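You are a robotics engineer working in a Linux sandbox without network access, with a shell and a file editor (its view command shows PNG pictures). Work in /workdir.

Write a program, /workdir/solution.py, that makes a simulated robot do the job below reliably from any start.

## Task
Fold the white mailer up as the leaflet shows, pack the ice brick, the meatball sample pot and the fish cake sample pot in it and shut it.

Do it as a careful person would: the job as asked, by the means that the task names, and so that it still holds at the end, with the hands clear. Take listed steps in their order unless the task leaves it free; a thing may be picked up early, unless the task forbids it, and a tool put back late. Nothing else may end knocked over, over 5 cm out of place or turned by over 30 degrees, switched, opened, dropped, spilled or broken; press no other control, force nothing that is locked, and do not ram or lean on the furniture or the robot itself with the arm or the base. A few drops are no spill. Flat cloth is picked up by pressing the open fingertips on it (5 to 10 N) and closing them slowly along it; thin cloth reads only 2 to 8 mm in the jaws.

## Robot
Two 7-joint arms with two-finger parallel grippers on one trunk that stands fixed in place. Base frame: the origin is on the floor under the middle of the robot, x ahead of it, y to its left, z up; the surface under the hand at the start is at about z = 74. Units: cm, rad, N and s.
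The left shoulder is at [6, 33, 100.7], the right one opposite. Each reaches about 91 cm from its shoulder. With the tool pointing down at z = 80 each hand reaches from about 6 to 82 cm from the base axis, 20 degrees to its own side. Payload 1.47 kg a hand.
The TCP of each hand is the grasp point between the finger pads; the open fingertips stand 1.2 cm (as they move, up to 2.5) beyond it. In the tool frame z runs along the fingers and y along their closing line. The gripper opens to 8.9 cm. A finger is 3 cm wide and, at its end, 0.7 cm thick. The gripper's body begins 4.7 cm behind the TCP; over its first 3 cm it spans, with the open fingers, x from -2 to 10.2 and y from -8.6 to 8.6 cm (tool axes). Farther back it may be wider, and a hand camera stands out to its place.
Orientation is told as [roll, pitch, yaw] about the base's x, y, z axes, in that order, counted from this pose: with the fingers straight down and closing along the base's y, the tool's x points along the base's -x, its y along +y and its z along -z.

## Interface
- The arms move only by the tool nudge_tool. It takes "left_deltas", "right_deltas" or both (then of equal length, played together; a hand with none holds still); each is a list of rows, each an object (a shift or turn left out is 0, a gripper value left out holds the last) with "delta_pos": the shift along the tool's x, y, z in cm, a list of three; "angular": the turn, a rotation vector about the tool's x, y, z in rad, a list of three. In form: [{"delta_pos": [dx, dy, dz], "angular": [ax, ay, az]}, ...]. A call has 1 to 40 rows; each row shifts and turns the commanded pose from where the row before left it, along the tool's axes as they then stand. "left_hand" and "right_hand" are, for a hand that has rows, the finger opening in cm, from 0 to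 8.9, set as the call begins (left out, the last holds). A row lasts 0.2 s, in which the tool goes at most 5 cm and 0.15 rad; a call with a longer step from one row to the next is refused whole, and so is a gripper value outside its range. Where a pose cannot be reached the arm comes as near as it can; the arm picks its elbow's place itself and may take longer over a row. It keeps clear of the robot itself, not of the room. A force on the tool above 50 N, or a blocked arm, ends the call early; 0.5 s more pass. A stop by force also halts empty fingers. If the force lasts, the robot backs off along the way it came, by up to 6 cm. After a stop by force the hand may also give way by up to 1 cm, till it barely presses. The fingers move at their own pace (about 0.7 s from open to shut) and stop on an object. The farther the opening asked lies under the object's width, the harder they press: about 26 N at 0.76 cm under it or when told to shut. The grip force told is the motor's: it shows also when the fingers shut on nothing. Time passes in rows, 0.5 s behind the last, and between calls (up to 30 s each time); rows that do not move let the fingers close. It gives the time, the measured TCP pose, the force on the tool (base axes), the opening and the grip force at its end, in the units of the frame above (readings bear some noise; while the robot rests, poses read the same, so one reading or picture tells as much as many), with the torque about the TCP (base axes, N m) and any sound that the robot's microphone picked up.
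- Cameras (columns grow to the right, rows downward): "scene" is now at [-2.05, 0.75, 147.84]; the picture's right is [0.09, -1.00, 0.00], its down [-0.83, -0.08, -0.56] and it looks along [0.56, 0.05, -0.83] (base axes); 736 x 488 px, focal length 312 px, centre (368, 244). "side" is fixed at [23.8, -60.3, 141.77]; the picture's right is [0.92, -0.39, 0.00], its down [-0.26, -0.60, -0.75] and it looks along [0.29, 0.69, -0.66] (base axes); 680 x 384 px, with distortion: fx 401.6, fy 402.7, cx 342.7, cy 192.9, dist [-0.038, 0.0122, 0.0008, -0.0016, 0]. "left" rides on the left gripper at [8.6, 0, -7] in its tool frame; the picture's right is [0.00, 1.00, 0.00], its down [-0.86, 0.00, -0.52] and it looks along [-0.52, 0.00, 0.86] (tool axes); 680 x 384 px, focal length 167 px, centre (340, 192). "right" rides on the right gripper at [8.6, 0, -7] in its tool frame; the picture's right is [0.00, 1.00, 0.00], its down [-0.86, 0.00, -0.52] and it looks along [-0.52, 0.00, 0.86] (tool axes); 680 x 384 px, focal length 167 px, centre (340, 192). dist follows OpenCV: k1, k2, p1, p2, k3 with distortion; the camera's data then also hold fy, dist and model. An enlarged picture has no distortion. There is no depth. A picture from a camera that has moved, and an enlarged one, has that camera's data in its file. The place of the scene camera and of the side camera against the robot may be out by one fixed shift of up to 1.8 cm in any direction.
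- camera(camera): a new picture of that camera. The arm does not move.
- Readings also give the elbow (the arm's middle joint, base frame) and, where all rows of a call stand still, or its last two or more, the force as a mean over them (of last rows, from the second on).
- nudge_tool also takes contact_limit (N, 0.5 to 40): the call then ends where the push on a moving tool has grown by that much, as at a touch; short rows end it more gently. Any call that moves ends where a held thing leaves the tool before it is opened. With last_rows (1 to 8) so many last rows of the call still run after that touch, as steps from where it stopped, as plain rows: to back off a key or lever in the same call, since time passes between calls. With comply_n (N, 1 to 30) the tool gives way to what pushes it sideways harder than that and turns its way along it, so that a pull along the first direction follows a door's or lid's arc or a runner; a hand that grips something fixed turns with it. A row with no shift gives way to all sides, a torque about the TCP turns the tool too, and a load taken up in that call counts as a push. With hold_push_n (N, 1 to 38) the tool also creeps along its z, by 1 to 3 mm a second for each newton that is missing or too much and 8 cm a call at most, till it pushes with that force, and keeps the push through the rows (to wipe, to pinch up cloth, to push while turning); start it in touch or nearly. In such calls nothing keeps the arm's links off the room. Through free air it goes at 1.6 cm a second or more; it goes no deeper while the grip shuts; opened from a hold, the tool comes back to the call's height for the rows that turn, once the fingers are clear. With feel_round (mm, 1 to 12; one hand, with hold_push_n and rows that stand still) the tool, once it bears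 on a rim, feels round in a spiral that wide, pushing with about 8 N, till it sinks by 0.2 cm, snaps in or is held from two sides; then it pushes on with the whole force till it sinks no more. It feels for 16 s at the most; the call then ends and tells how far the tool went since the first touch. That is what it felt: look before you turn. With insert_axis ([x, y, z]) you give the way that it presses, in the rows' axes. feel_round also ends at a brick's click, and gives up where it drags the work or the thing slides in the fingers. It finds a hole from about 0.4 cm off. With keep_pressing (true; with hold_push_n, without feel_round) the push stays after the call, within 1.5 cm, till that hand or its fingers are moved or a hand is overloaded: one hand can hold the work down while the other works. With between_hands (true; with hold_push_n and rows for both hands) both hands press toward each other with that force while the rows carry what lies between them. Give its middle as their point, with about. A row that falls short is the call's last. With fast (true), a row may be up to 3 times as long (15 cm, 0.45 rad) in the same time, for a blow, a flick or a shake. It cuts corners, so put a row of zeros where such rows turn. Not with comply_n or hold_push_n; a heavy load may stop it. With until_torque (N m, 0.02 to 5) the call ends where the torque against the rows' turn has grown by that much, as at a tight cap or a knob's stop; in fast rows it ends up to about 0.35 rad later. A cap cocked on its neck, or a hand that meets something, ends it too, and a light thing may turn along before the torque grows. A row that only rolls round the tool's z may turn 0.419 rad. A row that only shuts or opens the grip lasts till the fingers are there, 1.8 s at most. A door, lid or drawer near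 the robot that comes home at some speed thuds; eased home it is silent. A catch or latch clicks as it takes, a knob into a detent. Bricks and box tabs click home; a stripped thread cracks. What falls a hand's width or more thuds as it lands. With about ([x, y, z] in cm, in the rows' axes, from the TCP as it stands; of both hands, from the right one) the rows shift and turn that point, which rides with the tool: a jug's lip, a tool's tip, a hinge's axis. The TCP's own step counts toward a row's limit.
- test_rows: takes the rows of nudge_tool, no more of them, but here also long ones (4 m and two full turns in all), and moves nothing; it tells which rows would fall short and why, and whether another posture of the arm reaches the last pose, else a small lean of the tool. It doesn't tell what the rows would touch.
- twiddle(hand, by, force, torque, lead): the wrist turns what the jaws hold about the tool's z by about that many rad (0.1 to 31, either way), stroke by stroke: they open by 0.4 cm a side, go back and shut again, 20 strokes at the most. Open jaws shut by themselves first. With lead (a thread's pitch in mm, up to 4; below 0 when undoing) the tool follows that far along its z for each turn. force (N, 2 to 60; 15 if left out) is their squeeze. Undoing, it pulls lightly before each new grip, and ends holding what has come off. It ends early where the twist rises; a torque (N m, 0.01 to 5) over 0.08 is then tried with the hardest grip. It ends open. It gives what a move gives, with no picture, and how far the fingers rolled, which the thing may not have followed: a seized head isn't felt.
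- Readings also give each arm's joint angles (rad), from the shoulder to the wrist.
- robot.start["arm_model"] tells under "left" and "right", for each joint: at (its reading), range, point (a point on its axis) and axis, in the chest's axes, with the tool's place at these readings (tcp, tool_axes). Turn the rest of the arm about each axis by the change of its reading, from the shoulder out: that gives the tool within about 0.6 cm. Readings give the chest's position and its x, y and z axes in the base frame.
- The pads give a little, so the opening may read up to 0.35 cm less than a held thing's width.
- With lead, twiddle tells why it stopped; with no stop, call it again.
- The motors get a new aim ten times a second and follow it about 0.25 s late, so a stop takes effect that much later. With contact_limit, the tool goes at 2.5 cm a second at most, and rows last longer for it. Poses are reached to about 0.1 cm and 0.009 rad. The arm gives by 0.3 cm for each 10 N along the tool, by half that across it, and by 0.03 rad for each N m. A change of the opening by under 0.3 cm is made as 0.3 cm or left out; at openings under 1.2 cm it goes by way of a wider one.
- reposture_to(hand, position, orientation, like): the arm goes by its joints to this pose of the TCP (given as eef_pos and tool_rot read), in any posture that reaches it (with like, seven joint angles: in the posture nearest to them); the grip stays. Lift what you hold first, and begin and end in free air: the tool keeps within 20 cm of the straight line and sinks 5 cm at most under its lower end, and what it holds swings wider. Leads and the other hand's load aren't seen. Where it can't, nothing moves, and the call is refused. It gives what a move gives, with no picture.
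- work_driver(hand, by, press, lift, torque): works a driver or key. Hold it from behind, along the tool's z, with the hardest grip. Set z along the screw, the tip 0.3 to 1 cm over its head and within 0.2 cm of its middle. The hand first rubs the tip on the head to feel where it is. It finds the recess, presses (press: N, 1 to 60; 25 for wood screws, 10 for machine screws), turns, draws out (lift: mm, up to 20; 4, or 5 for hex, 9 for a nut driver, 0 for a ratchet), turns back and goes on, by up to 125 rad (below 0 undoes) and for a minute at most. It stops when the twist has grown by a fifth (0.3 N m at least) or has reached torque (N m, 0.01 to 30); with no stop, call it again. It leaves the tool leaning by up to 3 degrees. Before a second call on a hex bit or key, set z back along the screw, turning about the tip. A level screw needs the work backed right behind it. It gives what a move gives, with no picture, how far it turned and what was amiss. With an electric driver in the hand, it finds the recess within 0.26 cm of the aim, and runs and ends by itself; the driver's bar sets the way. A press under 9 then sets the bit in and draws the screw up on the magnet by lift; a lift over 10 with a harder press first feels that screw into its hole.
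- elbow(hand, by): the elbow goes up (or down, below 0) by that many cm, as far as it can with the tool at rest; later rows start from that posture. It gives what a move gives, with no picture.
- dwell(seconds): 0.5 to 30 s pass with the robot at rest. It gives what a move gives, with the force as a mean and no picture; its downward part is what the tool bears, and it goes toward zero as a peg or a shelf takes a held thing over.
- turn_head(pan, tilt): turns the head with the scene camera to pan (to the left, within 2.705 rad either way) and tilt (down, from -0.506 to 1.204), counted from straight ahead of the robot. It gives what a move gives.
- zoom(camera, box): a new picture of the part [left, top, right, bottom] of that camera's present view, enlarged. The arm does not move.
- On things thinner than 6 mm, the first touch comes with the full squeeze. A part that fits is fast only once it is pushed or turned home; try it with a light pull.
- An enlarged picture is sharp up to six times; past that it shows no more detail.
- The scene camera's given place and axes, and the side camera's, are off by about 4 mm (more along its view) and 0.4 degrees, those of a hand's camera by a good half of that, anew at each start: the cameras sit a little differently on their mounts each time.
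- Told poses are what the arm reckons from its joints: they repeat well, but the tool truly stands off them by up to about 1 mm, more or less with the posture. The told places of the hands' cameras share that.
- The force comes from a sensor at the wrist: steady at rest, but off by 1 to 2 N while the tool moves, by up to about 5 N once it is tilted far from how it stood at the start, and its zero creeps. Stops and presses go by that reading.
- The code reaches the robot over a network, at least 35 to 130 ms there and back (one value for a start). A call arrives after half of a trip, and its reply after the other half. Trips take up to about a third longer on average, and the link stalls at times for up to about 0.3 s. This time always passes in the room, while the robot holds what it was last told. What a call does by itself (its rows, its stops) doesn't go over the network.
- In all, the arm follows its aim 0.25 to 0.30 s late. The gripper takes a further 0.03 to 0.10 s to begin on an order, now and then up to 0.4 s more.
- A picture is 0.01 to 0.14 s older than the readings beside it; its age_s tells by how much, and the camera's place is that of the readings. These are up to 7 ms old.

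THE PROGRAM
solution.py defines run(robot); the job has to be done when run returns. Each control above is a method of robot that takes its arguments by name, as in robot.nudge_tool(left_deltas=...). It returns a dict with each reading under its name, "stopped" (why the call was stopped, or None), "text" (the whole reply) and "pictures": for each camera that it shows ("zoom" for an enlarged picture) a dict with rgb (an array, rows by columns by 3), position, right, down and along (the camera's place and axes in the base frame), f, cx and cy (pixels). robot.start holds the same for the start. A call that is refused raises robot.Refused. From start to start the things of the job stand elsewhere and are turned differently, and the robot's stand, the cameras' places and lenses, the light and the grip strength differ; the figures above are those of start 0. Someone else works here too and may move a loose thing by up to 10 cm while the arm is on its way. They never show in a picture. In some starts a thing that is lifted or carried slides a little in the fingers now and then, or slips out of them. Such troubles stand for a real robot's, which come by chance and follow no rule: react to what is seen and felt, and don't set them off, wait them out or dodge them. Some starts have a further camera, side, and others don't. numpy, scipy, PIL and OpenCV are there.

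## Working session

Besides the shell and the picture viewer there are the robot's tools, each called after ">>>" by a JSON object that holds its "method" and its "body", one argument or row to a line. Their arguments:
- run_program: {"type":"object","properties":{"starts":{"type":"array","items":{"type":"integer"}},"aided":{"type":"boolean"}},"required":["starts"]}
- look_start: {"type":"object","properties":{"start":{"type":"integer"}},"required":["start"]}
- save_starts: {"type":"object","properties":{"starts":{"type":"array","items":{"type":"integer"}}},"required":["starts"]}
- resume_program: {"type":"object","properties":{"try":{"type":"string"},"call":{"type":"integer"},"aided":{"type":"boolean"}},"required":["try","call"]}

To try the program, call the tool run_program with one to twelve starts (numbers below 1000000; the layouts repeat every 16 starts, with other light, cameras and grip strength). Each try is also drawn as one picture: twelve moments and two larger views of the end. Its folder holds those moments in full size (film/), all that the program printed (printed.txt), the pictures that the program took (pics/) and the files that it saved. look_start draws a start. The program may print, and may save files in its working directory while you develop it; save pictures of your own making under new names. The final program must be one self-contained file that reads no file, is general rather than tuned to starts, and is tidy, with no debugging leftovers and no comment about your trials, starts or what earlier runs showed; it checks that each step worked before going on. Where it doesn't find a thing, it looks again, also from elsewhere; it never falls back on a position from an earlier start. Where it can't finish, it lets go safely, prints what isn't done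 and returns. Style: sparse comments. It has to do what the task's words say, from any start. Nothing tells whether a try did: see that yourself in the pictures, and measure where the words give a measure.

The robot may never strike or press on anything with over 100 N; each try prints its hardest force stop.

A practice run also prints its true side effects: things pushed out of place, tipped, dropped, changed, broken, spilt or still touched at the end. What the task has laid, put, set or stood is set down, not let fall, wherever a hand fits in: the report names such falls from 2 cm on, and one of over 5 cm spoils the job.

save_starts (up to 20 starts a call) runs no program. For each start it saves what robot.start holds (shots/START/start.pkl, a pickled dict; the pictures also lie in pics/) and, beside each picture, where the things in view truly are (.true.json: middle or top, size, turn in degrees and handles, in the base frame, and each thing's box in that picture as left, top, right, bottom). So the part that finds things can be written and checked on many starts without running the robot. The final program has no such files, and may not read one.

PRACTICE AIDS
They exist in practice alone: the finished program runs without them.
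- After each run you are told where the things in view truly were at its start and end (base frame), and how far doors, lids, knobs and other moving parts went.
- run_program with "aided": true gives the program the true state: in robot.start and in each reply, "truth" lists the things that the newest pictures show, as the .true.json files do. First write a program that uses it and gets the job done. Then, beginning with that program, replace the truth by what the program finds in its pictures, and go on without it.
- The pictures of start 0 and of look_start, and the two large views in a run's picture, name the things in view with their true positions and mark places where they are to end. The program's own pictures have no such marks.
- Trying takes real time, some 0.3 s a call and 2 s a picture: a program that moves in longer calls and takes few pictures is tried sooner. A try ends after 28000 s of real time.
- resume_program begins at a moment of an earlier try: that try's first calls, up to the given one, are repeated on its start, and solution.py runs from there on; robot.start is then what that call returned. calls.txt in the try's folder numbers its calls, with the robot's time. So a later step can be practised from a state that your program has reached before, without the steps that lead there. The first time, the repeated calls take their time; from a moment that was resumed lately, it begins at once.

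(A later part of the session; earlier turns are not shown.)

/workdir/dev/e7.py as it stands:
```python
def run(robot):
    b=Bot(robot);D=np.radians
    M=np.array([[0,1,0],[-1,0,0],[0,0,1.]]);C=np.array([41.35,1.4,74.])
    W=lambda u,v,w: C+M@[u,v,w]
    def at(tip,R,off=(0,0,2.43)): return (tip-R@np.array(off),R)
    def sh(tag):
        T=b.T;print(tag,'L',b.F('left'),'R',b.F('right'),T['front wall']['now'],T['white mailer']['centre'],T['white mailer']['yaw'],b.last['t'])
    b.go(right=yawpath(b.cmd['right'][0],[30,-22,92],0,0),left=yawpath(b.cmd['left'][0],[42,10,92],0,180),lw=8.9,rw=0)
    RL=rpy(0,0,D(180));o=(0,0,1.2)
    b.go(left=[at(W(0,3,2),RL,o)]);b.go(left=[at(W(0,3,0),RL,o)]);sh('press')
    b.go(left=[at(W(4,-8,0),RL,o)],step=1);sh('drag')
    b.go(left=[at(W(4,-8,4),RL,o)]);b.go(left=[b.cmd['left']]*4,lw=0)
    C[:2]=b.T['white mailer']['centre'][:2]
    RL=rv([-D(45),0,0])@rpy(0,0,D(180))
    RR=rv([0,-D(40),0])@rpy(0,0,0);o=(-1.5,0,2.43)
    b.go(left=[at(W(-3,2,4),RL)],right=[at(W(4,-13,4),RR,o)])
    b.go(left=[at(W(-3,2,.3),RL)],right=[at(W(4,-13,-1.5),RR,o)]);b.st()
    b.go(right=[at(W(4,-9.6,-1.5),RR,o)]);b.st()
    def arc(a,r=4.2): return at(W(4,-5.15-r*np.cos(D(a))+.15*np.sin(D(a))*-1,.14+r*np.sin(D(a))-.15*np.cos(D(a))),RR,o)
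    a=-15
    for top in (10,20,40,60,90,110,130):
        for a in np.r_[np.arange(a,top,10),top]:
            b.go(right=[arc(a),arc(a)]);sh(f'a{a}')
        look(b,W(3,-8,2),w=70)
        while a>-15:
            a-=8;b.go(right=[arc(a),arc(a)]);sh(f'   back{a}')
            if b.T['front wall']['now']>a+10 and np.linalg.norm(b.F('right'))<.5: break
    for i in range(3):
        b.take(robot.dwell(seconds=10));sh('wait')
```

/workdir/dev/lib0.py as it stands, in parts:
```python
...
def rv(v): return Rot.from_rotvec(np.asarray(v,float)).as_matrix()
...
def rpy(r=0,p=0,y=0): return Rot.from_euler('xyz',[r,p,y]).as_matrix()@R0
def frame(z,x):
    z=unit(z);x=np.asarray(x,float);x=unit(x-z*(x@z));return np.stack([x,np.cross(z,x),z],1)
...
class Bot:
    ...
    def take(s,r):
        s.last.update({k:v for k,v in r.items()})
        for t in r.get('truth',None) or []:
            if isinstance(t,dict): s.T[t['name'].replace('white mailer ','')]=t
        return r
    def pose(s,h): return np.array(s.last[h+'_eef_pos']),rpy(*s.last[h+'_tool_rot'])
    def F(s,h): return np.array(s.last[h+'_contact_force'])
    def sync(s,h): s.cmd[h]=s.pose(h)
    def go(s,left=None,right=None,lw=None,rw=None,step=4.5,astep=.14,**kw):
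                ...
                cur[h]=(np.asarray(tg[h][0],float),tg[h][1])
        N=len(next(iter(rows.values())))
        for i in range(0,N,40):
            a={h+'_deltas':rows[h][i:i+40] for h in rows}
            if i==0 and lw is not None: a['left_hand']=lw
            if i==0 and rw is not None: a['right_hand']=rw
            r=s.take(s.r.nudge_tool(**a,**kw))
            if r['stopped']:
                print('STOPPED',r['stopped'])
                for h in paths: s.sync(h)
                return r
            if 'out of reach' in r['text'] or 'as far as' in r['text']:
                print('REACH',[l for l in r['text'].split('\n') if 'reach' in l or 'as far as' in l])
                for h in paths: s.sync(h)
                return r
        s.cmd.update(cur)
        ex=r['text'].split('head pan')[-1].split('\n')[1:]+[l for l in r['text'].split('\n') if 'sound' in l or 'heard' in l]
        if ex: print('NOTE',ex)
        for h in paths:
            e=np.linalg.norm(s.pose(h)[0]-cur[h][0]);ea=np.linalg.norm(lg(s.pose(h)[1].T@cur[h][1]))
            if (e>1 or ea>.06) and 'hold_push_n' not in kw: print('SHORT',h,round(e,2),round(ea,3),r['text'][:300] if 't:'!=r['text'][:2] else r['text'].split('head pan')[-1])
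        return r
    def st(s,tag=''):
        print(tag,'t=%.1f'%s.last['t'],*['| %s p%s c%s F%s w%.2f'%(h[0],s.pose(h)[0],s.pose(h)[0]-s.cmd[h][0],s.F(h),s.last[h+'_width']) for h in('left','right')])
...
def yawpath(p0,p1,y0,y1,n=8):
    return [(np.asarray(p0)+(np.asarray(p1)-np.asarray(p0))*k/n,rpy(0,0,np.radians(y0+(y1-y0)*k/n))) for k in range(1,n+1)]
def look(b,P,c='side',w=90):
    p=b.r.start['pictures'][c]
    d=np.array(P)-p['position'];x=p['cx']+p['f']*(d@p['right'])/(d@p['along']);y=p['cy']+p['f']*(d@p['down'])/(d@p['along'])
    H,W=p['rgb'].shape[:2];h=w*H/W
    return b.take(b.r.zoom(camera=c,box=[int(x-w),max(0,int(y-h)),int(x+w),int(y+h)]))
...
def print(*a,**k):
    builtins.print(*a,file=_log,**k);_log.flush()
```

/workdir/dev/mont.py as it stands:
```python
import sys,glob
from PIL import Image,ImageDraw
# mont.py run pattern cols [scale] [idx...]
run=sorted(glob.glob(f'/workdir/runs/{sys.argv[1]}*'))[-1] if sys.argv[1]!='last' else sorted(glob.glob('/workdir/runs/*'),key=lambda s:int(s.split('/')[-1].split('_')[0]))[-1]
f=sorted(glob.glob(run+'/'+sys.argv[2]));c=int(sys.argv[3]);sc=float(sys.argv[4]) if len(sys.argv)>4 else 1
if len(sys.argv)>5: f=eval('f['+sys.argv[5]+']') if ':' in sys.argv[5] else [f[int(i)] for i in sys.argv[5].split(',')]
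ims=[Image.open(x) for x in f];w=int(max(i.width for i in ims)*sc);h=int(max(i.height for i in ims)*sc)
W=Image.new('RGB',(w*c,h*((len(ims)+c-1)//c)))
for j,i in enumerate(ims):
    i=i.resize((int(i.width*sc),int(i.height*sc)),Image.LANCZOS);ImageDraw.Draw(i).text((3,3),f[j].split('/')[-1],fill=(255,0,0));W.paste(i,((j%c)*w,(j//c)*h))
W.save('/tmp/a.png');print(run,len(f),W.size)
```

View /tmp/a.png

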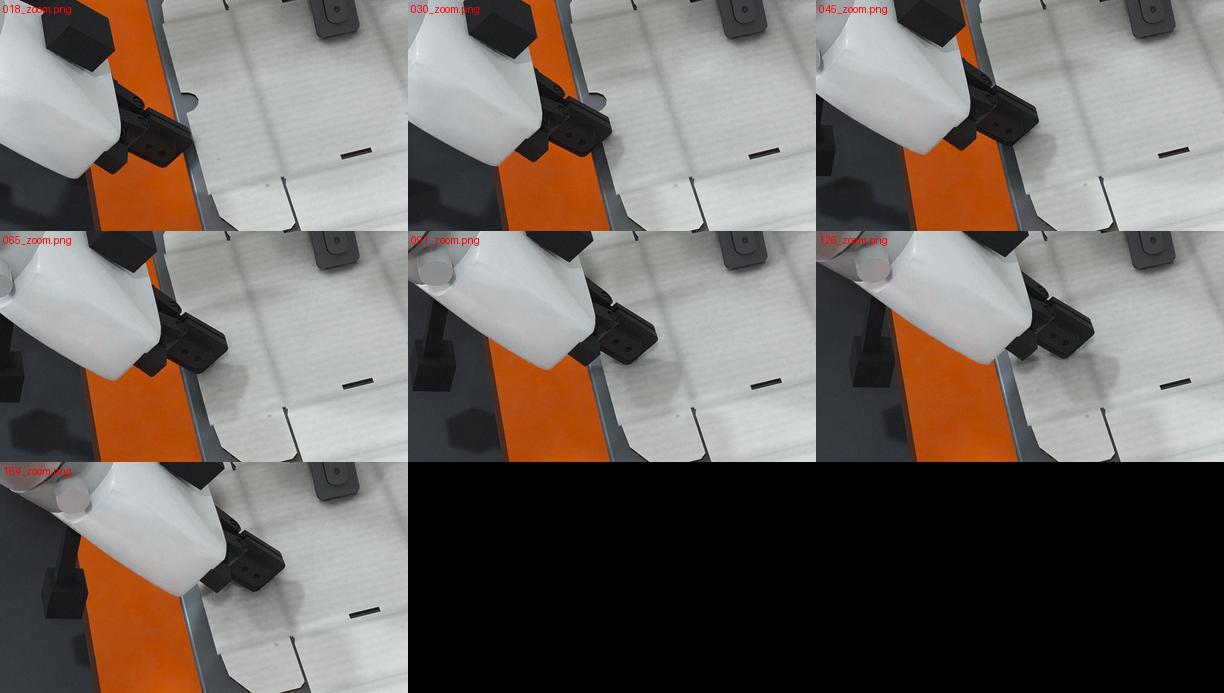

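```bash
cd /workdir; python3 - <<'E'
s=open('dev/lib0.py').read()
s=s.replace("""                print('STOPPED',r['stopped'])
                for h in paths: s.sync(h)
                return r""","""                print('STOPPED',r['stopped'][:90])
                for h in paths: s.sync(h)
                if 'contact_limit' not in kw: raise Abort()
                return r""")
s=s.replace("""                for h in paths: s.sync(h)
                return r
        s.cmd.update(cur)""","""                raise Abort()
        s.cmd.update(cur)
        if 'hold_push_n' in kw:
            for h in paths: s.sync(h)""")
s=s.replace("if (e>1 or ea>.06)","if (e>2 or ea>.06)").replace(""",r['text'][:300] if 't:'!=r['text'][:2] else r['text'].split('head pan')[-1])""",")")
s+='''
class Abort(Exception): pass
def run(robot):
    try: main(robot)
    except Abort: print('ABORT')
'''
open('dev/lib0.py','w').write(s)
s=open('dev/e7.py').read().replace('def run','def main')
s=s.replace("[30,-22,92],0,0)","[30,-22,92],0,-270)")
s=s.replace("b.go(left=[at(W(4,-8,0),RL,o)],step=1);sh('drag')","""b.go(left=[b.cmd['left']]*3,hold_push_n=15);sh('hp');b.st()
    b.go(left=[at(W(4,-8,0.3),RL,o)],step=.7,hold_push_n=15);sh('drag');b.st()
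    b.go(left=[b.cmd['left']]*3);b.st()""")
s=s.replace("RR=rv([0,-D(40),0])@rpy(0,0,0);o=(-1.5,0,2.43)","RR=rv([0,-D(25),0])@rpy(0,0,D(90));o=(0,-.7,2.25)")
s=s.replace("np.arange(a,top,10)","np.arange(a,top,15)").replace("a-=8;b.go(right=[arc(a),arc(a)]);sh(f'   back{a}')","a-=12;b.go(right=[arc(a),arc(a)]);sh(f'   back{a}')")
s=s.replace("    a=-15\n","    a=-15\n    if C[0]>31: raise Abort()\n").replace("'L',b.F('left'),","").replace("(10,20,40,60,90,110,130)","(10,25,60,90,110,130)")
open('dev/e7.py','w').write(s)
E
cat dev/lib0.py dev/e7.py > solution.py
cat > dev/lg.sh <<'E'
#!/bin/bash
d=$(ls -d /workdir/runs/* | sort -t/ -k4 -n | tail -1); cat $d/log.txt | cut -c1-230 | head -${1:-70}
E
```

```text
(no output)
```

>>> {"method": "run_program", "body": {
  "starts": [14],
  "aided": true
}}

```text
start 14: the program ran to its end; ended at 22 s after 9 calls; force stops 0; side effects: none; picture: runs/011_start14/film.png
truly, at the start (base frame, cm): white mailer middle [41.3, 1.4, 74.1], turned -90.0 degrees; ice brick middle [39.3, -34.6, 75.0], turned 115.0 degrees; white mailer inside top [41.7, 1.4, 74.3], turned -90.0 degrees; meatball sample pot middle [49.0, 31.0, 75.1], turned 112.0 degrees; fish cake sample pot middle [29.4, 22.3, 75.1], turned -35.0 degrees; white mailer right inner wall middle [41.3, -16.5, 74.1], turned to 0.0 degrees (shut 90.0, open 0.0); white mailer right wall top middle [41.3, -13.6, 74.1], turned to -0.0 degrees (shut 90.0, open 0.0); white mailer right outer wall middle [41.3, -10.6, 74.1], turned to -0.0 degrees (shut 90.0, open 0.0); white mailer right back ear middle [48.9, -9.8, 74.1], turned to 0.0 degrees (shut 90.0, open 0.0); white mailer right front ear middle [33.6, -9.8, 74.1], turned to -0.0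 degrees (shut 90.0, open 0.0); white mailer right lid wing middle [56.8, -8.7, 74.1], turned to 0.0 degrees (shut 90.0, open 0.0); white mailer left inner wall middle [41.3, 19.3, 74.1], turned to -0.0 degrees (shut 90.0, open 0.0); white mailer left wall top middle [41.3, 16.4, 74.1], turned to -0.0 degrees (shut 90.0, open 0.0); white mailer back wall middle [49.1, 1.4, 74.1], turned to -0.0 degrees (shut 90.0, open 0.0); white mailer left outer wall middle [41.3, 13.4, 74.1], turned to -0.0 degrees (shut 90.0, open 0.0); white mailer front wall middle [33.5, 1.4, 74.1], turned to 0.0 degrees (shut 90.0, open 0.0)
truly, at the end (base frame, cm): white mailer middle [31.5, -2.0, 74.2], turned -90.0 degrees; ice brick middle [39.3, -34.6, 75.0], turned 115.0 degrees; white mailer inside top [31.9, -2.0, 74.3], turned -90.0 degrees; meatball sample pot middle [49.0, 31.0, 75.1], turned 112.0 degrees; fish cake sample pot middle [29.4, 22.3, 75.1], turned -35.0 degrees; white mailer left outer wall middle [31.5, 10.0, 74.2], turned to 0.6 degrees (shut 90.0, open 0.0); white mailer back wall middle [39.3, -2.1, 74.2], turned to 0.1 degrees (shut 90.0, open 0.0); white mailer front wall middle [23.7, -2.0, 74.2], turned to 0.4 degrees (shut 90.0, open 0.0); white mailer left back ear middle [39.2, 9.1, 74.2], turned to 0.7 degrees (shut 90.0, open 0.0); white mailer right front ear middle [23.7, -13.2, 74.2], turned to 0.6 degrees (shut 90.0, open 0.0); white mailer left wall top middle [31.5, 12.9, 74.2], turned to -0.1 degrees (shut 90.0, open 0.0); white mailer left front ear middle [23.9, 9.2, 74.2], turned to 0.4 degrees (shut 90.0, open 0.0); white mailer left inner wall middle [31.6, 15.8, 74.2], turned to -0.0 degrees (shut 90.0, open 0.0); white mailer lid middle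 [46.9, -2.1, 74.2], turned to -0.1 degrees (shut 90.0, open 0.0); white mailer left lid wing middle [47.0, 8.0, 74.2], turned to 0.3 degrees (shut 90.0, open 0.0); white mailer right outer wall middle [31.4, -14.0, 74.2], turned to 0.2 degrees (shut 90.0, open 0.0)
truly, parts that move: white mailer right inner wall turns from 90 (shut) to 0 (open) degrees: 0 at the start, 0 to 0 on the way, 0 at the end; white mailer right wall top turns from 90 (shut) to 0 (open) degrees: -0 at the start, -0 to -0 on the way, -0 at the end; white mailer right outer wall turns from 90 (shut) to 0 (open) degrees: -0 at the start, -0 to 0.2 on the way, 0.2 at the end; white mailer right back ear turns from 90 (shut) to 0 (open) degrees: 0 at the start, 0 to 0.6 on the way, 0.6 at the end; white mailer right front ear turns from 90 (shut) to 0 (open) degrees: -0 at the start, -0 to 0.6 on the way, 0.6 at the end; white mailer right lid wing turns from 90 (shut) to 0 (open) degrees: 0 at the start, 0 to 0 on the way, 0 at the end; white mailer left inner wall turns from 90 (shut) to 0 (open) degrees: -0 at the start, -0 to -0 on the way, -0 at the end; white mailer left wall top turns from 90 (shut) to 0 (open) degrees: -0 at the start, -0.1 to -0 on the way, -0.1 at the end
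```

```bash
cd /workdir; dev/lg.sh
```

```text
press R [-0.1  0.   0. ] 0.0 [41.3, 1.4, 74.1] -90.0 10.9
hp R [ 0.  -0.1  0. ] 0.0 [41.3, 1.4, 74.1] -90.0 12.1
 t=12.1 | l p[44.38  1.22 75.46] c[0. 0. 0.] F[-5.2  3.3 16.1] w8.92 | r p[ 30.01 -22.01  91.87] c[ 0.01 -0.01 -0.13] F[ 0.  -0.1  0. ] w0.00
drag R [0. 0. 0.] 0.4 [31.5, -2.0, 74.1] -90.0 16.1
 t=16.1 | l p[33.81 -2.63 74.89] c[0. 0. 0.] F[ 4.2  2.7 14.3] w9.16 | r p[ 30.03 -22.01  91.86] c[ 0.03 -0.01 -0.14] F[0. 0. 0.] w0.00
 t=17.2 | l p[33.8  -2.63 74.88] c[-0.01  0.   -0.01] F[ 4.1  2.5 14.7] w9.16 | r p[ 30.04 -22.01  91.86] c[ 0.04 -0.01 -0.14] F[ 0.1 -0.3 -0.2] w0.00
REACH ["right hand out of reach, approached as far as the arm can: row 6 (row 6: the arm would meet the robot's body; short by 1.7 cm and 0.035 rad)"]
ABORT
```

```bash
cd /workdir; cat > dev/e8.py <<'E'
def main(robot):
    b=Bot(robot);D=np.radians
    M=np.array([[0,1,0],[-1,0,0],[0,0,1.]]);C=np.array([41.35,1.4,74.])
    W=lambda u,v,w: C+M@[u,v,w]
    def at(tip,R,off=(0,0,2.43)): return (tip-R@np.array(off),R)
    def sh(tag):
        T=b.T;print(tag,'R',b.F('right'),[T['right '+k]['now'] for k in('outer wall','wall top','inner wall')],T['white mailer']['centre'],T['white mailer']['yaw'])
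    b.go(right=yawpath(b.cmd['right'][0],[42,-22,92],0,-270),left=yawpath(b.cmd['left'][0],[42,10,92],0,180),lw=0,rw=0)
    RL=rv([-D(45),0,0])@rpy(0,0,D(180))
    RR=rpy(0,0,D(90));o=(-1.5,0,2.43)
    b.go(left=[at(W(3,2.5,4),RL)],right=[at(W(21.5,2.5,4),RR,o)])
    b.go(left=[at(W(3,2.5,1.2),RL)],right=[at(W(21.5,2.5,.6),RR,o)])
    b.go(left=[at(W(3,2.5,-.3),RL)]);b.st();look(b,W(18,0,2),w=50)
    C[:2]=b.T['white mailer']['centre'][:2]
    b.go(right=[at(W(21,2.5,.04),RR,o)]);sh('down')
    r=10.85
    def arc(a,r): return at(W(9.33+r*np.cos(D(a)),2.5,.04+11.15*np.sin(D(a))),RR,o)
    b.go(right=[arc(0,r)],step=.3);sh('push')
    for a in (2,4,7,10,14,18,24,30,40):
        b.go(right=[arc(a,r)],step=.4);sh(f'a{a}')
    look(b,W(18,0,2),w=50)
    p,R=b.cmd['right'];b.go(right=[(p+[0,-4,0],R)]*2);sh('rel')
E
cat dev/lib0.py dev/e8.py > solution.py
```

```text
(no output)
```

>>> {"method": "run_program", "body": {
  "starts": [14],
  "aided": true
}}

```text
start 14: the program ran to its end; ended at 25 s after 18 calls; force stops 0; side effects: sample box is still touched; picture: runs/012_start14/film.png
truly, at the start (base frame, cm): white mailer middle [41.3, 1.4, 74.1], turned -90.0 degrees; ice brick middle [39.3, -34.6, 75.0], turned 115.0 degrees; white mailer inside top [41.7, 1.4, 74.3], turned -90.0 degrees; meatball sample pot middle [49.0, 31.0, 75.1], turned 112.0 degrees; fish cake sample pot middle [29.4, 22.3, 75.1], turned -35.0 degrees; white mailer right inner wall middle [41.3, -16.5, 74.1], turned to 0.0 degrees (shut 90.0, open 0.0); white mailer right wall top middle [41.3, -13.6, 74.1], turned to -0.0 degrees (shut 90.0, open 0.0); white mailer right outer wall middle [41.3, -10.6, 74.1], turned to -0.0 degrees (shut 90.0, open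 0.0); white mailer right back ear middle [48.9, -9.8, 74.1], turned to 0.0 degrees (shut 90.0, open 0.0); white mailer right front ear middle [33.6, -9.8, 74.1], turned to -0.0 degrees (shut 90.0, open 0.0); white mailer right lid wing middle [56.8, -8.7, 74.1], turned to 0.0 degrees (shut 90.0, open 0.0); white mailer left inner wall middle [41.3, 19.3, 74.1], turned to -0.0 degrees (shut 90.0, open 0.0); white mailer left wall top middle [41.3, 16.4, 74.1], turned to -0.0 degrees (shut 90.0, open 0.0); white mailer back wall middle [49.1, 1.4, 74.1], turned to -0.0 degrees (shut 90.0, open 0.0); white mailer left outer wall middle [41.3, 13.4, 74.1], turned to -0.0 degrees (shut 90.0, open 0.0); white mailer front wall middle [33.5, 1.4, 74.1], turned to 0.0 degrees (shut 90.0, open 0.0)
truly, at the end (base frame, cm): white mailer middle [41.4, 1.4, 74.1], turned -90.0 degrees; ice brick middle [39.3, -34.6, 75.0], turned 115.0 degrees; white mailer inside top [41.8, 1.4, 74.3], turned -90.0 degrees; meatball sample pot middle [49.0, 31.0, 75.1], turned 112.0 degrees; fish cake sample pot middle [29.4, 22.3, 75.1], turned -35.0 degrees; white mailer back wall middle [49.2, 1.3, 74.2], turned to 0.1 degrees (shut 90.0, open 0.0); white mailer right inner wall middle [41.4, -16.5, 75.1], turned to -0.6 degrees (shut 90.0, open 0.0); white mailer front wall middle [33.7, 1.4, 74.2], turned to 0.1 degrees (shut 90.0, open 0.0); white mailer right outer wall middle [41.4, -10.6, 74.5], turned to 6.8 degrees (shut 90.0, open 0.0); white mailer right back ear middle [49.0, -9.9, 74.2], turned to 0.0 degrees (shut 90.0, open 0.0); white mailer right wall top middle [41.4, -13.6, 74.8], turned to -1.0 degrees (shut 90.0, open 0.0); white mailer lid middle [56.9, 1.3, 74.2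], turned to -0.1 degrees (shut 90.0, open 0.0); white mailer left back ear middle [49.1, 12.6, 74.2], turned to 0.0 degrees (shut 90.0, open 0.0); white mailer left outer wall middle [41.5, 13.4, 74.2], turned to 0.0 degrees (shut 90.0, open 0.0); white mailer right front ear middle [33.7, -9.8, 74.2], turned to 0.0 degrees (shut 90.0, open 0.0); white mailer right lid wing middle [56.9, -8.8, 74.2], turned to -0.0 degrees (shut 90.0, open 0.0)
truly, parts that move: white mailer right inner wall turns from 90 (shut) to 0 (open) degrees: 0 at the start, -0.6 to 11.4 on the way, -0.6 at the end; white mailer right wall top turns from 90 (shut) to 0 (open) degrees: -0 at the start, -1 to 12.6 on the way, -1 at the end; white mailer right outer wall turns from 90 (shut) to 0 (open) degrees: -0 at the start, -0 to 29.5 on the way, 6.8 at the end; white mailer right back ear turns from 90 (shut) to 0 (open) degrees: 0 at the start, 0 to 0 on the way, 0 at the end; white mailer right front ear turns from 90 (shut) to 0 (open) degrees: -0 at the start, -0 to -0 on the way, 0 at the end; white mailer right lid wing turns from 90 (shut) to 0 (open) degrees: 0 at the start, 0 to 0 on the way, -0 at the end; white mailer left inner wall turns from 90 (shut) to 0 (open) degrees: -0 at the start, -0 to -0 on the way, -0 at the end; white mailer left wall top turns from 90 (shut) to 0 (open) degrees: -0 at the start, -0 to -0 on the way, -0 at the end
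```

```bash
cd /workdir; dev/lg.sh
```

```text
 t=12.1 | l p[43.98  0.08 76.36] c[ 0.13 -0.04  0.94] F[-3.7  2.6 19.4] w0.00 | r p[ 43.82 -21.64  76.93] c[-0.03 -0.04 -0.1 ] F[-0.3 -0.1  0. ] w0.00
down R [-0.5 -0.8  1.3] [0.1, -0.0, -0.0] [41.4, 1.4, 74.1] -90.0
push R [-1.2 -5.2  4.6] [0.1, -0.0, -0.0] [41.4, 1.4, 74.1] -90.0
a2 R [ 1.2 -4.4 -0.1] [1.4, 0.0, 0.0] [41.4, 1.4, 74.1] -90.0
a4 R [ 1.3 -5.9 -0.1] [2.5, 0.9, 0.5] [41.4, 1.4, 74.1] -90.0
a7 R [ 1.6 -5.7  0.1] [3.5, 3.2, 2.8] [41.4, 1.4, 74.1] -90.0
a10 R [ 1.5 -5.2  0.5] [4.6, 5.1, 4.6] [41.4, 1.4, 74.1] -90.0
a14 R [ 1.  -5.2  0.9] [6.9, 7.4, 6.8] [41.4, 1.4, 74.1] -90.0
a18 R [ 1.1 -4.5  0.8] [8.9, 9.3, 8.6] [41.4, 1.4, 74.1] -90.0
a24 R [ 0.9 -3.5  0.7] [12.7, 12.2, 11.1] [41.4, 1.4, 74.1] -90.0
a30 R [-0.9 -3.1  0.5] [18.6, 12.6, 11.4] [41.4, 1.4, 74.1] -90.0
a40 R [ 0.5 -1.5 -0.1] [29.5, 12.1, 11.1] [41.4, 1.4, 74.1] -90.0
rel R [ 0.1 -0.1  0.2] [6.8, -1.0, -0.6] [41.4, 1.4, 74.1] -90.0
```

```bash
cd /workdir; cat > dev/e9.py <<'E'
def main(robot):
    b=Bot(robot);D=np.radians
    M=np.array([[0,1,0],[-1,0,0],[0,0,1.]]);C=np.array([41.4,1.4,74.])
    W=lambda u,v,w: C+M@[u,v,w]
    def at(tip,R,off=(0,0,2.43)): return (tip-R@np.array(off),R)
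    def sh(tag):
        T=b.T;print(tag,'R',b.F('right'),[T['right '+k]['now'] for k in('outer wall','wall top','inner wall')],T['white mailer']['centre'],T['white mailer']['yaw'])
    b.go(right=yawpath(b.cmd['right'][0],[42,-22,92],0,-270),left=yawpath(b.cmd['left'][0],[42,10,92],0,180),lw=0,rw=0)
    RL=rv([-D(50),0,0])@rpy(0,0,D(180))
    RR=rpy(0,0,D(90));o=(-1.5,0,2.43)
    b.go(left=[at(W(-3,0,4),RL)],right=[at(W(21.5,2.5,4),RR,o)])
    b.go(left=[at(W(-3,0,1.2),RL)],right=[at(W(21.5,2.5,.6),RR,o)])
    b.go(left=[at(W(-3,0,-.3),RL)]);look(b,W(18,0,2),w=50)
    C[:2]=b.T['white mailer']['centre'][:2]
    def arc(a,r): return at(W(9.33+r*np.cos(D(a)),2.5,.04+11.15*np.sin(D(a))),RR,o)
    b.go(right=[at(W(21,2.5,.04),RR,o),arc(0,10.85),arc(0,10.85)]+[arc(a,10.85-max(0,a-20)*.04) for a in (2,4,7,10,14,18,24,30,36,42,48,55)],step=.5);sh('lift')
    p,R=b.cmd['right'];b.go(right=[(p+[0,-7,0],R),(p+[0,-10,0],R)]);sh('rel')
    RR=rv([D(50),0,0])@rpy(0,0,D(180));o=(0,.7,2.25);print(RR@o)
    b.go(right=[at(W(24,0,2),RR,o)])
    def arc(a,r=4.6): return at(W(9.33+r*np.cos(D(a))+.15*np.sin(D(a)),0,.14+r*np.sin(D(a))-.15*np.cos(D(a))),RR,o)
    b.go(right=[at(W(18,0,1.6),RR,o),arc(25)],step=1);a=25
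    for top in (50,70,90,110,130,150):
        for a in np.r_[np.arange(a+15,top,15),top]:
            b.go(right=[arc(a),arc(a)])
            if top in(50,90): sh(f'a{a}')
        sh('top')
        if top==110:
            for i in range(2): b.take(robot.dwell(seconds=10));sh('hold')
        if top in(90,150): look(b,W(10,0,4),w=70)
        a=top-45;b.go(right=[arc(x) for x in np.linspace(top,max(a,20),6)]);sh('   rel')
        if top in(90,110):
            for i in range(2): b.take(robot.dwell(seconds=10));sh('   wait')
E
cat dev/lib0.py dev/e9.py > solution.py
```

```text
(no output)
```

>>> {"method": "run_program", "body": {
  "starts": [14],
  "aided": true
}}

```text
start 14: the program ran to its end; ended at 128 s after 50 calls; force stops 0; side effects: sample box is still touched; picture: runs/013_start14/film.png
truly, at the start (base frame, cm): white mailer middle [41.3, 1.4, 74.1], turned -90.0 degrees; ice brick middle [39.3, -34.6, 75.0], turned 115.0 degrees; white mailer inside top [41.7, 1.4, 74.3], turned -90.0 degrees; meatball sample pot middle [49.0, 31.0, 75.1], turned 112.0 degrees; fish cake sample pot middle [29.4, 22.3, 75.1], turned -35.0 degrees; white mailer right inner wall middle [41.3, -16.5, 74.1], turned to 0.0 degrees (shut 90.0, open 0.0); white mailer right wall top middle [41.3, -13.6, 74.1], turned to -0.0 degrees (shut 90.0, open 0.0); white mailer right outer wall middle [41.3, -10.6, 74.1], turned to -0.0 degrees (shut 90.0, open 0.0); white mailer right back ear middle [48.9, -9.8, 74.1], turned to 0.0 degrees (shut 90.0, open 0.0); white mailer right front ear middle [33.6, -9.8, 74.1], turned to -0.0 degrees (shut 90.0, open 0.0); white mailer right lid wing middle [56.8, -8.7, 74.1], turned to 0.0 degrees (shut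 90.0, open 0.0); white mailer left inner wall middle [41.3, 19.3, 74.1], turned to -0.0 degrees (shut 90.0, open 0.0); white mailer left wall top middle [41.3, 16.4, 74.1], turned to -0.0 degrees (shut 90.0, open 0.0); white mailer back wall middle [49.1, 1.4, 74.1], turned to -0.0 degrees (shut 90.0, open 0.0); white mailer left outer wall middle [41.3, 13.4, 74.1], turned to -0.0 degrees (shut 90.0, open 0.0); white mailer front wall middle [33.5, 1.4, 74.1], turned to 0.0 degrees (shut 90.0, open 0.0)
truly, at the end (base frame, cm): white mailer middle [41.8, 2.4, 74.1], turned -90.0 degrees; ice brick middle [39.3, -34.6, 75.0], turned 115.0 degrees; white mailer inside top [42.2, 2.4, 74.3], turned -90.0 degrees; meatball sample pot middle [49.0, 31.0, 75.1], turned 112.0 degrees; fish cake sample pot middle [29.4, 22.3, 75.1], turned -35.0 degrees; white mailer right outer wall middle [41.8, -9.6, 74.4], turned to 6.3 degrees (shut 90.0, open 0.0); white mailer right wall top middle [41.8, -12.6, 74.8], turned to 8.6 degrees (shut 90.0, open 0.0); white mailer left outer wall middle [41.8, 14.4, 74.2], turned to 0.2 degrees (shut 90.0, open 0.0); white mailer right inner wall middle [41.8, -15.4, 75.6], turned to 0.1 degrees (shut 90.0, open 0.0); white mailer back wall middle [49.6, 2.4, 74.2], turned to 0.1 degrees (shut 90.0, open 0.0); white mailer front wall middle [34.0, 2.4, 74.2], turned to 0.3 degrees (shut 90.0, open 0.0); white mailer right front ear middle [34.1, -8.9, 74.2], turned to 0.4 degrees (shut 90.0, open 0.0); white mailer right back ear middle [49.4, -8.8, 74.2], turned to 0.0 degrees (shut 90.0, open 0.0); white mailer left back ear middle [49.4, 13.6, 74.2], turned to 0.4 degrees (shut 90.0, open 0.0); white mailer left front ear middle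 [34.1, 13.6, 74.2], turned to 0.4 degrees (shut 90.0, open 0.0); white mailer left wall top middle [41.8, 17.4, 74.2], turned to -0.0 degrees (shut 90.0, open 0.0)
truly, parts that move: white mailer right inner wall turns from 90 (shut) to 0 (open) degrees: 0 at the start, -1.2 to 0.1 on the way, 0.1 at the end; white mailer right wall top turns from 90 (shut) to 0 (open) degrees: -0 at the start, -0 to 8.6 on the way, 8.6 at the end; white mailer right outer wall turns from 90 (shut) to 0 (open) degrees: -0 at the start, -0 to 6.9 on the way, 6.3 at the end; white mailer right back ear turns from 90 (shut) to 0 (open) degrees: 0 at the start, 0 to 0 on the way, 0 at the end; white mailer right front ear turns from 90 (shut) to 0 (open) degrees: -0 at the start, -0 to 0.5 on the way, 0.4 at the end; white mailer right lid wing turns from 90 (shut) to 0 (open) degrees: 0 at the start, 0 to 0 on the way, 0 at the end; white mailer left inner wall turns from 90 (shut) to 0 (open) degrees: -0 at the start, -0 to -0 on the way, -0 at the end; white mailer left wall top turns from 90 (shut) to 0 (open) degrees: -0 at the start, -0 to -0 on the way, -0 at the end
```

```bash
cd /workdir; dev/lg.sh; python3 dev/mont.py last 'pics/*zoom.png' 2 0.8 1:
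```

```text
lift R [ 0.  -0.2  0. ] [6.9, 7.1, -1.2] [41.4, 1.4, 74.1] -90.0
rel R [ 0.  -0.2  0. ] [6.9, 7.1, -1.2] [41.4, 1.4, 74.1] -90.0
[-0.    1.27 -1.98]
a40 R [0.2 0.4 0. ] [6.2, 8.6, 0.1] [41.8, 2.6, 74.1] -90.0
a50 R [ 0.1  0.5 -0.1] [6.2, 8.6, 0.1] [41.8, 2.6, 74.1] -90.0
top R [ 0.1  0.5 -0.1] [6.2, 8.6, 0.1] [41.8, 2.6, 74.1] -90.0
   rel R [0.1 0.6 0.1] [6.2, 8.6, 0.1] [41.8, 2.6, 74.1] -90.0
top R [0.1 0.3 0. ] [6.2, 8.6, 0.1] [41.8, 2.6, 74.1] -90.0
   rel R [0.2 0.4 0.1] [6.2, 8.6, 0.1] [41.8, 2.6, 74.1] -90.0
a40 R [ 0.1  0.3 -0.1] [6.2, 8.6, 0.1] [41.8, 2.6, 74.1] -90.0
a55 R [0.1 0.4 0. ] [6.2, 8.6, 0.1] [41.8, 2.6, 74.1] -90.0
a70 R [0.  0.2 0. ] [6.2, 8.6, 0.1] [41.8, 2.6, 74.1] -90.0
a85 R [0.4 0.4 0.2] [6.2, 8.6, 0.1] [41.8, 2.6, 74.1] -90.0
a90 R [0.2 0.5 0. ] [6.2, 8.6, 0.1] [41.8, 2.6, 74.1] -90.0
top R [0.2 0.5 0. ] [6.2, 8.6, 0.1] [41.8, 2.6, 74.1] -90.0
   rel R [ 0.   0.3 -0.3] [6.2, 8.6, 0.1] [41.8, 2.6, 74.1] -90.0
   wait R [0.  0.4 0. ] [6.2, 8.6, 0.1] [41.8, 2.5, 74.1] -90.0
   wait R [0.  0.3 0.1] [6.3, 8.6, 0.1] [41.8, 2.5, 74.1] -90.0
top R [0.2 0.4 0.1] [6.3, 8.6, 0.1] [41.8, 2.5, 74.1] -90.0
hold R [0.  0.3 0.2] [6.3, 8.6, 0.1] [41.8, 2.4, 74.1] -90.0
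hold R [0.1 0.3 0.2] [6.3, 8.6, 0.1] [41.8, 2.4, 74.1] -90.0
   rel R [0.3 0.5 0.1] [6.3, 8.6, 0.1] [41.8, 2.4, 74.1] -90.0
   wait R [0.1 0.4 0. ] [6.3, 8.6, 0.1] [41.8, 2.4, 74.1] -90.0
   wait R [-0.2  0.5 -0.1] [6.3, 8.6, 0.1] [41.8, 2.4, 74.1] -90.0
top R [-0.1  0.3 -0.1] [6.3, 8.6, 0.1] [41.8, 2.4, 74.1] -90.0
   rel R [ 0.1  0.3 -0.2] [6.3, 8.6, 0.1] [41.8, 2.4, 74.1] -90.0
top R [ 0.   0.3 -0.1] [6.3, 8.6, 0.1] [41.8, 2.4, 74.1] -90.0
   rel R [ 0.1  0.5 -0.2] [6.3, 8.6, 0.1] [41.8, 2.4, 74.1] -90.0
/workdir/runs/013_start14 2 (1088, 308)
```

```bash
cd /workdir; sed -i 's/o=(0,.7,2.25);print(RR@o)/o=(0,-.7,2.25)/; s/W(24,0,2)/W(24,0,1.4)/; s/at(W(18,0,1.6),RR,o),arc(25)/at(W(19,0,1.4),RR,o),at(W(17,0,1.8),RR,o),arc(25)/' dev/e9.py; cat dev/lib0.py dev/e9.py > solution.py
```

```text
(no output)
```

>>> {"method": "run_program", "body": {
  "starts": [14],
  "aided": true
}}

```text
start 14: the program ran to its end; ended at 128 s after 50 calls; force stops 0; side effects: sample box right inner is still touched; sample box is still touched; picture: runs/014_start14/film.png
truly, at the start (base frame, cm): white mailer middle [41.3, 1.4, 74.1], turned -90.0 degrees; ice brick middle [39.3, -34.6, 75.0], turned 115.0 degrees; white mailer inside top [41.7, 1.4, 74.3], turned -90.0 degrees; meatball sample pot middle [49.0, 31.0, 75.1], turned 112.0 degrees; fish cake sample pot middle [29.4, 22.3, 75.1], turned -35.0 degrees; white mailer right inner wall middle [41.3, -16.5, 74.1], turned to 0.0 degrees (shut 90.0, open 0.0); white mailer right wall top middle [41.3, -13.6, 74.1], turned to -0.0 degrees (shut 90.0, open 0.0); white mailer right outer wall middle [41.3, -10.6, 74.1], turned to -0.0 degrees (shut 90.0, open 0.0); white mailer right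 back ear middle [48.9, -9.8, 74.1], turned to 0.0 degrees (shut 90.0, open 0.0); white mailer right front ear middle [33.6, -9.8, 74.1], turned to -0.0 degrees (shut 90.0, open 0.0); white mailer right lid wing middle [56.8, -8.7, 74.1], turned to 0.0 degrees (shut 90.0, open 0.0); white mailer left inner wall middle [41.3, 19.3, 74.1], turned to -0.0 degrees (shut 90.0, open 0.0); white mailer left wall top middle [41.3, 16.4, 74.1], turned to -0.0 degrees (shut 90.0, open 0.0); white mailer back wall middle [49.1, 1.4, 74.1], turned to -0.0 degrees (shut 90.0, open 0.0); white mailer left outer wall middle [41.3, 13.4, 74.1], turned to -0.0 degrees (shut 90.0, open 0.0); white mailer front wall middle [33.5, 1.4, 74.1], turned to 0.0 degrees (shut 90.0, open 0.0)
truly, at the end (base frame, cm): white mailer middle [41.9, 5.7, 74.1], turned -91.0 degrees; ice brick middle [40.5, -34.4, 75.0], turned 118.0 degrees; white mailer inside top [42.3, 5.7, 74.3], turned -91.0 degrees; meatball sample pot middle [49.0, 31.0, 75.1], turned 112.0 degrees; fish cake sample pot middle [29.4, 22.3, 75.1], turned -35.0 degrees; white mailer right inner wall middle [41.7, -7.9, 76.8], turned to 109.9 degrees (shut 90.0, open 0.0); white mailer right wall top middle [41.7, -9.2, 74.7], turned to 14.1 degrees (shut 90.0, open 0.0); white mailer right outer wall middle [41.8, -6.3, 74.4], turned to 4.5 degrees (shut 90.0, open 0.0); white mailer front wall middle [34.2, 5.8, 74.2], turned to 0.4 degrees (shut 90.0, open 0.0); white mailer back wall middle [49.7, 5.6, 74.2], turned to 0.1 degrees (shut 90.0, open 0.0); white mailer right front ear middle [34.1, -5.4, 74.2], turned to 0.0 degrees (shut 90.0, open 0.0); white mailer right back ear middle [49.4, -5.6, 74.2], turned to 0.0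 degrees (shut 90.0, open 0.0); white mailer left outer wall middle [42.1, 17.7, 74.2], turned to 0.5 degrees (shut 90.0, open 0.0); white mailer left front ear middle [34.4, 17.0, 74.2], turned to 0.6 degrees (shut 90.0, open 0.0); white mailer left back ear middle [49.7, 16.8, 74.2], turned to 0.6 degrees (shut 90.0, open 0.0); white mailer left wall top middle [42.1, 20.7, 74.2], turned to -0.2 degrees (shut 90.0, open 0.0)
truly, parts that move: white mailer right inner wall turns from 90 (shut) to 0 (open) degrees: 0 at the start, -1.3 to 149.3 on the way, 109.9 at the end; white mailer right wall top turns from 90 (shut) to 0 (open) degrees: -0 at the start, -0 to 28.1 on the way, 14.1 at the end; white mailer right outer wall turns from 90 (shut) to 0 (open) degrees: -0 at the start, -0.2 to 23.5 on the way, 4.5 at the end; white mailer right back ear turns from 90 (shut) to 0 (open) degrees: 0 at the start, 0 to 0 on the way, 0 at the end; white mailer right front ear turns from 90 (shut) to 0 (open) degrees: -0 at the start, -0 to -0 on the way, 0 at the end; white mailer right lid wing turns from 90 (shut) to 0 (open) degrees: 0 at the start, 0 to 0 on the way, 0 at the end; white mailer left inner wall turns from 90 (shut) to 0 (open) degrees: -0 at the start, -0 to -0 on the way, -0 at the end; white mailer left wall top turns from 90 (shut) to 0 (open) degrees: -0 at the start, -0.2 to -0 on the way, -0.2 at the end
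```

```bash
cd /workdir; dev/lg.sh; python3 dev/mont.py last 'pics/*zoom.png' 2 0.8 1:
```

```text
lift R [ 0.  -0.1 -0.1] [5.4, 6.3, -1.3] [41.4, 1.4, 74.1] -90.0
rel R [ 0.   0.  -0.1] [5.4, 6.3, -1.3] [41.4, 1.4, 74.1] -90.0
a40 R [ -1.1 -18.2  14. ] [-0.2, 20.8, 21.5] [42.0, 6.2, 74.1] -91.0
a50 R [ -1.5 -14.   15.6] [-0.2, 8.9, 46.6] [42.0, 6.2, 74.1] -91.0
top R [ -1.5 -14.   15.6] [-0.2, 8.9, 46.6] [42.0, 6.2, 74.1] -91.0
   rel R [ -1.3 -21.6  10.9] [-0.1, 0.4, 24.5] [42.0, 6.2, 74.1] -91.0
top R [ 0.2 -0.6  0.1] [14.7, 16.0, 48.7] [42.0, 6.0, 74.1] -91.0
   rel R [-0.1  0.4  0.1] [8.4, 9.4, 31.6] [42.0, 5.9, 74.1] -91.0
a40 R [ 0.2  0.2 -0.1] [8.4, 9.4, 31.6] [42.0, 5.9, 74.1] -91.0
a55 R [ 0.5 -0.6  0.1] [13.4, 11.7, 38.0] [42.0, 5.9, 74.1] -91.0
a70 R [-0.3 -0.3 -0.3] [15.9, 16.1, 48.4] [42.0, 5.9, 74.1] -91.0
a85 R [-0.5 -2.3  1. ] [19.0, 21.0, 60.7] [42.0, 5.9, 74.1] -91.0
a90 R [-0.3 -2.5  1.4] [19.4, 23.1, 66.3] [42.0, 5.9, 74.1] -91.0
top R [-0.3 -2.5  1.4] [19.4, 23.1, 66.3] [42.0, 5.9, 74.1] -91.0
   rel R [0.1 0.1 0. ] [9.6, 10.0, 34.3] [42.0, 5.9, 74.1] -91.0
   wait R [ 0.1 -0.1 -0.1] [10.0, 9.9, 34.5] [42.0, 5.9, 74.1] -91.0
   wait R [ 0.1 -0.3  0. ] [10.1, 9.9, 34.7] [42.0, 5.8, 74.1] -91.0
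top R [ 0.4 -2.2  1.5] [17.0, 25.6, 104.1] [41.9, 5.8, 74.1] -91.0
hold R [ 0.1 -2.1  1.3] [16.5, 25.0, 104.9] [41.9, 5.8, 74.1] -91.0
hold R [ 0.1 -2.   1.3] [16.4, 24.8, 105.2] [41.9, 5.8, 74.1] -91.0
   rel R [0.3 0.4 0.1] [7.9, 11.3, 62.3] [41.9, 5.8, 74.1] -91.0
   wait R [0.  0.1 0.1] [8.2, 11.3, 62.3] [41.9, 5.8, 74.1] -91.0
   wait R [-0.2  0.1  0. ] [8.2, 11.3, 62.6] [41.9, 5.7, 74.1] -91.0
top R [ 0.2 -0.7  0.9] [8.9, 21.1, 131.2] [41.9, 5.7, 74.1] -91.0
   rel R [0.1 0.  0.2] [4.3, 13.7, 89.2] [41.9, 5.7, 74.1] -91.0
top R [-0.2 -0.3  0.9] [5.0, 20.0, 149.3] [41.9, 5.7, 74.1] -91.0
   rel R [-0.1  0.2  0.3] [4.5, 14.1, 109.9] [41.9, 5.7, 74.1] -91.0
/workdir/runs/014_start14 2 (1088, 308)
```

View /tmp/a.png

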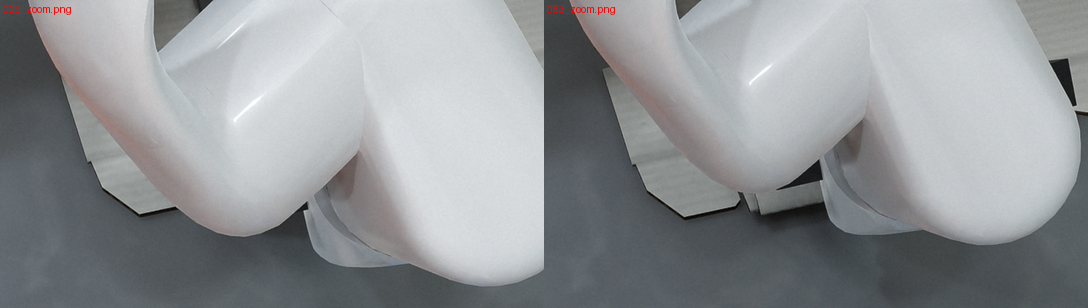

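```bash
cd /workdir; cat > dev/e10.py <<'E'
import pickle
def main(robot):
    b=Bot(robot);D=np.radians
    r=robot.turn_head(pan=0,tilt=.45);p=robot.camera(camera='scene')['pictures']['scene']
    P=p['position']+p['along']*60+p['down']*12
    b.go(left=[(np.array([40,40,100.]),rpy())],right=[(P,frame(p['down'],-p['along']))],rw=0)
    out=[]
    def shot():
        q,R=b.pose('right');c=q-R[:,2]*7
        d=c-p['position'];x=p['cx']+p['f']*(d@p['right'])/(d@p['along']);y=p['cy']+p['f']*(d@p['down'])/(d@p['along'])
        out.append((q,R,b.last['right_width'],robot.zoom(camera='scene',box=[int(x-95),int(y-63),int(x+95),int(y+63)])['pictures']['zoom']))
    b.go(right=[b.cmd['right']]*3);shot()
    b.go(right=[b.cmd['right']]*5,rw=8.9);shot()
    b.go(right=[(P,b.cmd['right'][1]@rv([0,0,D(90)]))],rw=0);shot()
    b.go(right=[(P,b.cmd['right'][1]@rv([0,0,D(90)]))],rw=3);shot()
    pickle.dump(out,open('grip.pkl','wb'))
E
cat dev/lib0.py dev/e10.py > solution.py
```

```text
(no output)
```

>>> {"method": "run_program", "body": {
  "starts": [14]
}}

```text
start 14: the program ran to its end; ended at 4 s after 3 calls; force stops 0; side effects: none; picture: runs/015_start14/film.png
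truly, at the start (base frame, cm): white mailer middle [41.3, 1.4, 74.1], turned -90.0 degrees; ice brick middle [39.3, -34.6, 75.0], turned 115.0 degrees; white mailer inside top [41.7, 1.4, 74.3], turned -90.0 degrees; meatball sample pot middle [49.0, 31.0, 75.1], turned 112.0 degrees; fish cake sample pot middle [29.4, 22.3, 75.1], turned -35.0 degrees; white mailer right inner wall middle [41.3, -16.5, 74.1], turned to 0.0 degrees (shut 90.0, open 0.0); white mailer right wall top middle [41.3, -13.6, 74.1], turned to -0.0 degrees (shut 90.0, open 0.0); white mailer right outer wall middle [41.3, -10.6, 74.1], turned to -0.0 degrees (shut 90.0, open 0.0); white mailer right back ear middle [48.9, -9.8, 74.1], turned to 0.0 degrees (shut 90.0, open 0.0); white mailer right front ear middle [33.6, -9.8, 74.1], turned to -0.0 degrees (shut 90.0, open 0.0); white mailer right lid wing middle [56.8, -8.7, 74.1], turned to 0.0 degrees (shut 90.0, open 0.0); white mailer left inner wall middle [41.3, 19.3, 74.1], turned to -0.0 degrees (shut 90.0, open 0.0); white mailer left wall top middle [41.3, 16.4, 74.1], turned to -0.0 degrees (shut 90.0, open 0.0); white mailer back wall middle [49.1, 1.4, 74.1], turned to -0.0 degrees (shut 90.0, open 0.0); white mailer left outer wall middle [41.3, 13.4, 74.1], turned to -0.0 degrees (shut 90.0, open 0.0); white mailer front wall middle [33.5, 1.4, 74.1], turned to 0.0 degrees (shut 90.0, open 0.0)
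truly, at the end (base frame, cm): white mailer middle [41.3, 1.4, 74.1], turned -90.0 degrees; ice brick middle [39.3, -34.6, 75.0], turned 115.0 degrees; white mailer inside top [41.7, 1.4, 74.3], turned -90.0 degrees; meatball sample pot middle [49.0, 31.0, 75.1], turned 112.0 degrees; fish cake sample pot middle [29.4, 22.3, 75.1], turned -35.0 degrees; white mailer left inner wall middle [41.3, 19.3, 74.1], turned to -0.0 degrees (shut 90.0, open 0.0); white mailer left wall top middle [41.3, 16.4, 74.1], turned to -0.0 degrees (shut 90.0, open 0.0); white mailer left outer wall middle [41.3, 13.4, 74.1], turned to -0.0 degrees (shut 90.0, open 0.0); white mailer left front ear middle [33.7, 12.7, 74.1], turned to -0.0 degrees (shut 90.0, open 0.0); white mailer left back ear middle [49.0, 12.6, 74.1], turned to 0.0 degrees (shut 90.0, open 0.0); white mailer back wall middle [49.1, 1.4, 74.1], turned to -0.0 degrees (shut 90.0, open 0.0); white mailer right back ear middle [48.9, -9.8, 74.1], turned to 0.0 degrees (shut 90.0, open 0.0); white mailer lid middle [56.7, 1.4, 74.1], turned to -0.0 degrees (shut 90.0, open 0.0); white mailer right lid wing middle [56.8, -8.7, 74.1], turned to 0.0 degrees (shut 90.0, open 0.0); white mailer right outer wall middle [41.3, -10.6, 74.1], turned to -0.0 degrees (shut 90.0, open 0.0); white mailer right wall top middle [41.3, -13.6, 74.1], turned to -0.0 degrees (shut 90.0, open 0.0)
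truly, parts that move: white mailer right inner wall turns from 90 (shut) to 0 (open) degrees: 0 at the start, 0 to 0 on the way, 0 at the end; white mailer right wall top turns from 90 (shut) to 0 (open) degrees: -0 at the start, -0 to -0 on the way, -0 at the end; white mailer right outer wall turns from 90 (shut) to 0 (open) degrees: -0 at the start, -0 to -0 on the way, -0 at the end; white mailer right back ear turns from 90 (shut) to 0 (open) degrees: 0 at the start, 0 to 0 on the way, 0 at the end; white mailer right front ear turns from 90 (shut) to 0 (open) degrees: -0 at the start, -0 to -0 on the way, -0 at the end; white mailer right lid wing turns from 90 (shut) to 0 (open) degrees: 0 at the start, 0 to 0 on the way, 0 at the end; white mailer left inner wall turns from 90 (shut) to 0 (open) degrees: -0 at the start, -0 to -0 on the way, -0 at the end; white mailer left wall top turns from 90 (shut) to 0 (open) degrees: -0 at the start, -0 to -0 on the way, -0 at the end
```

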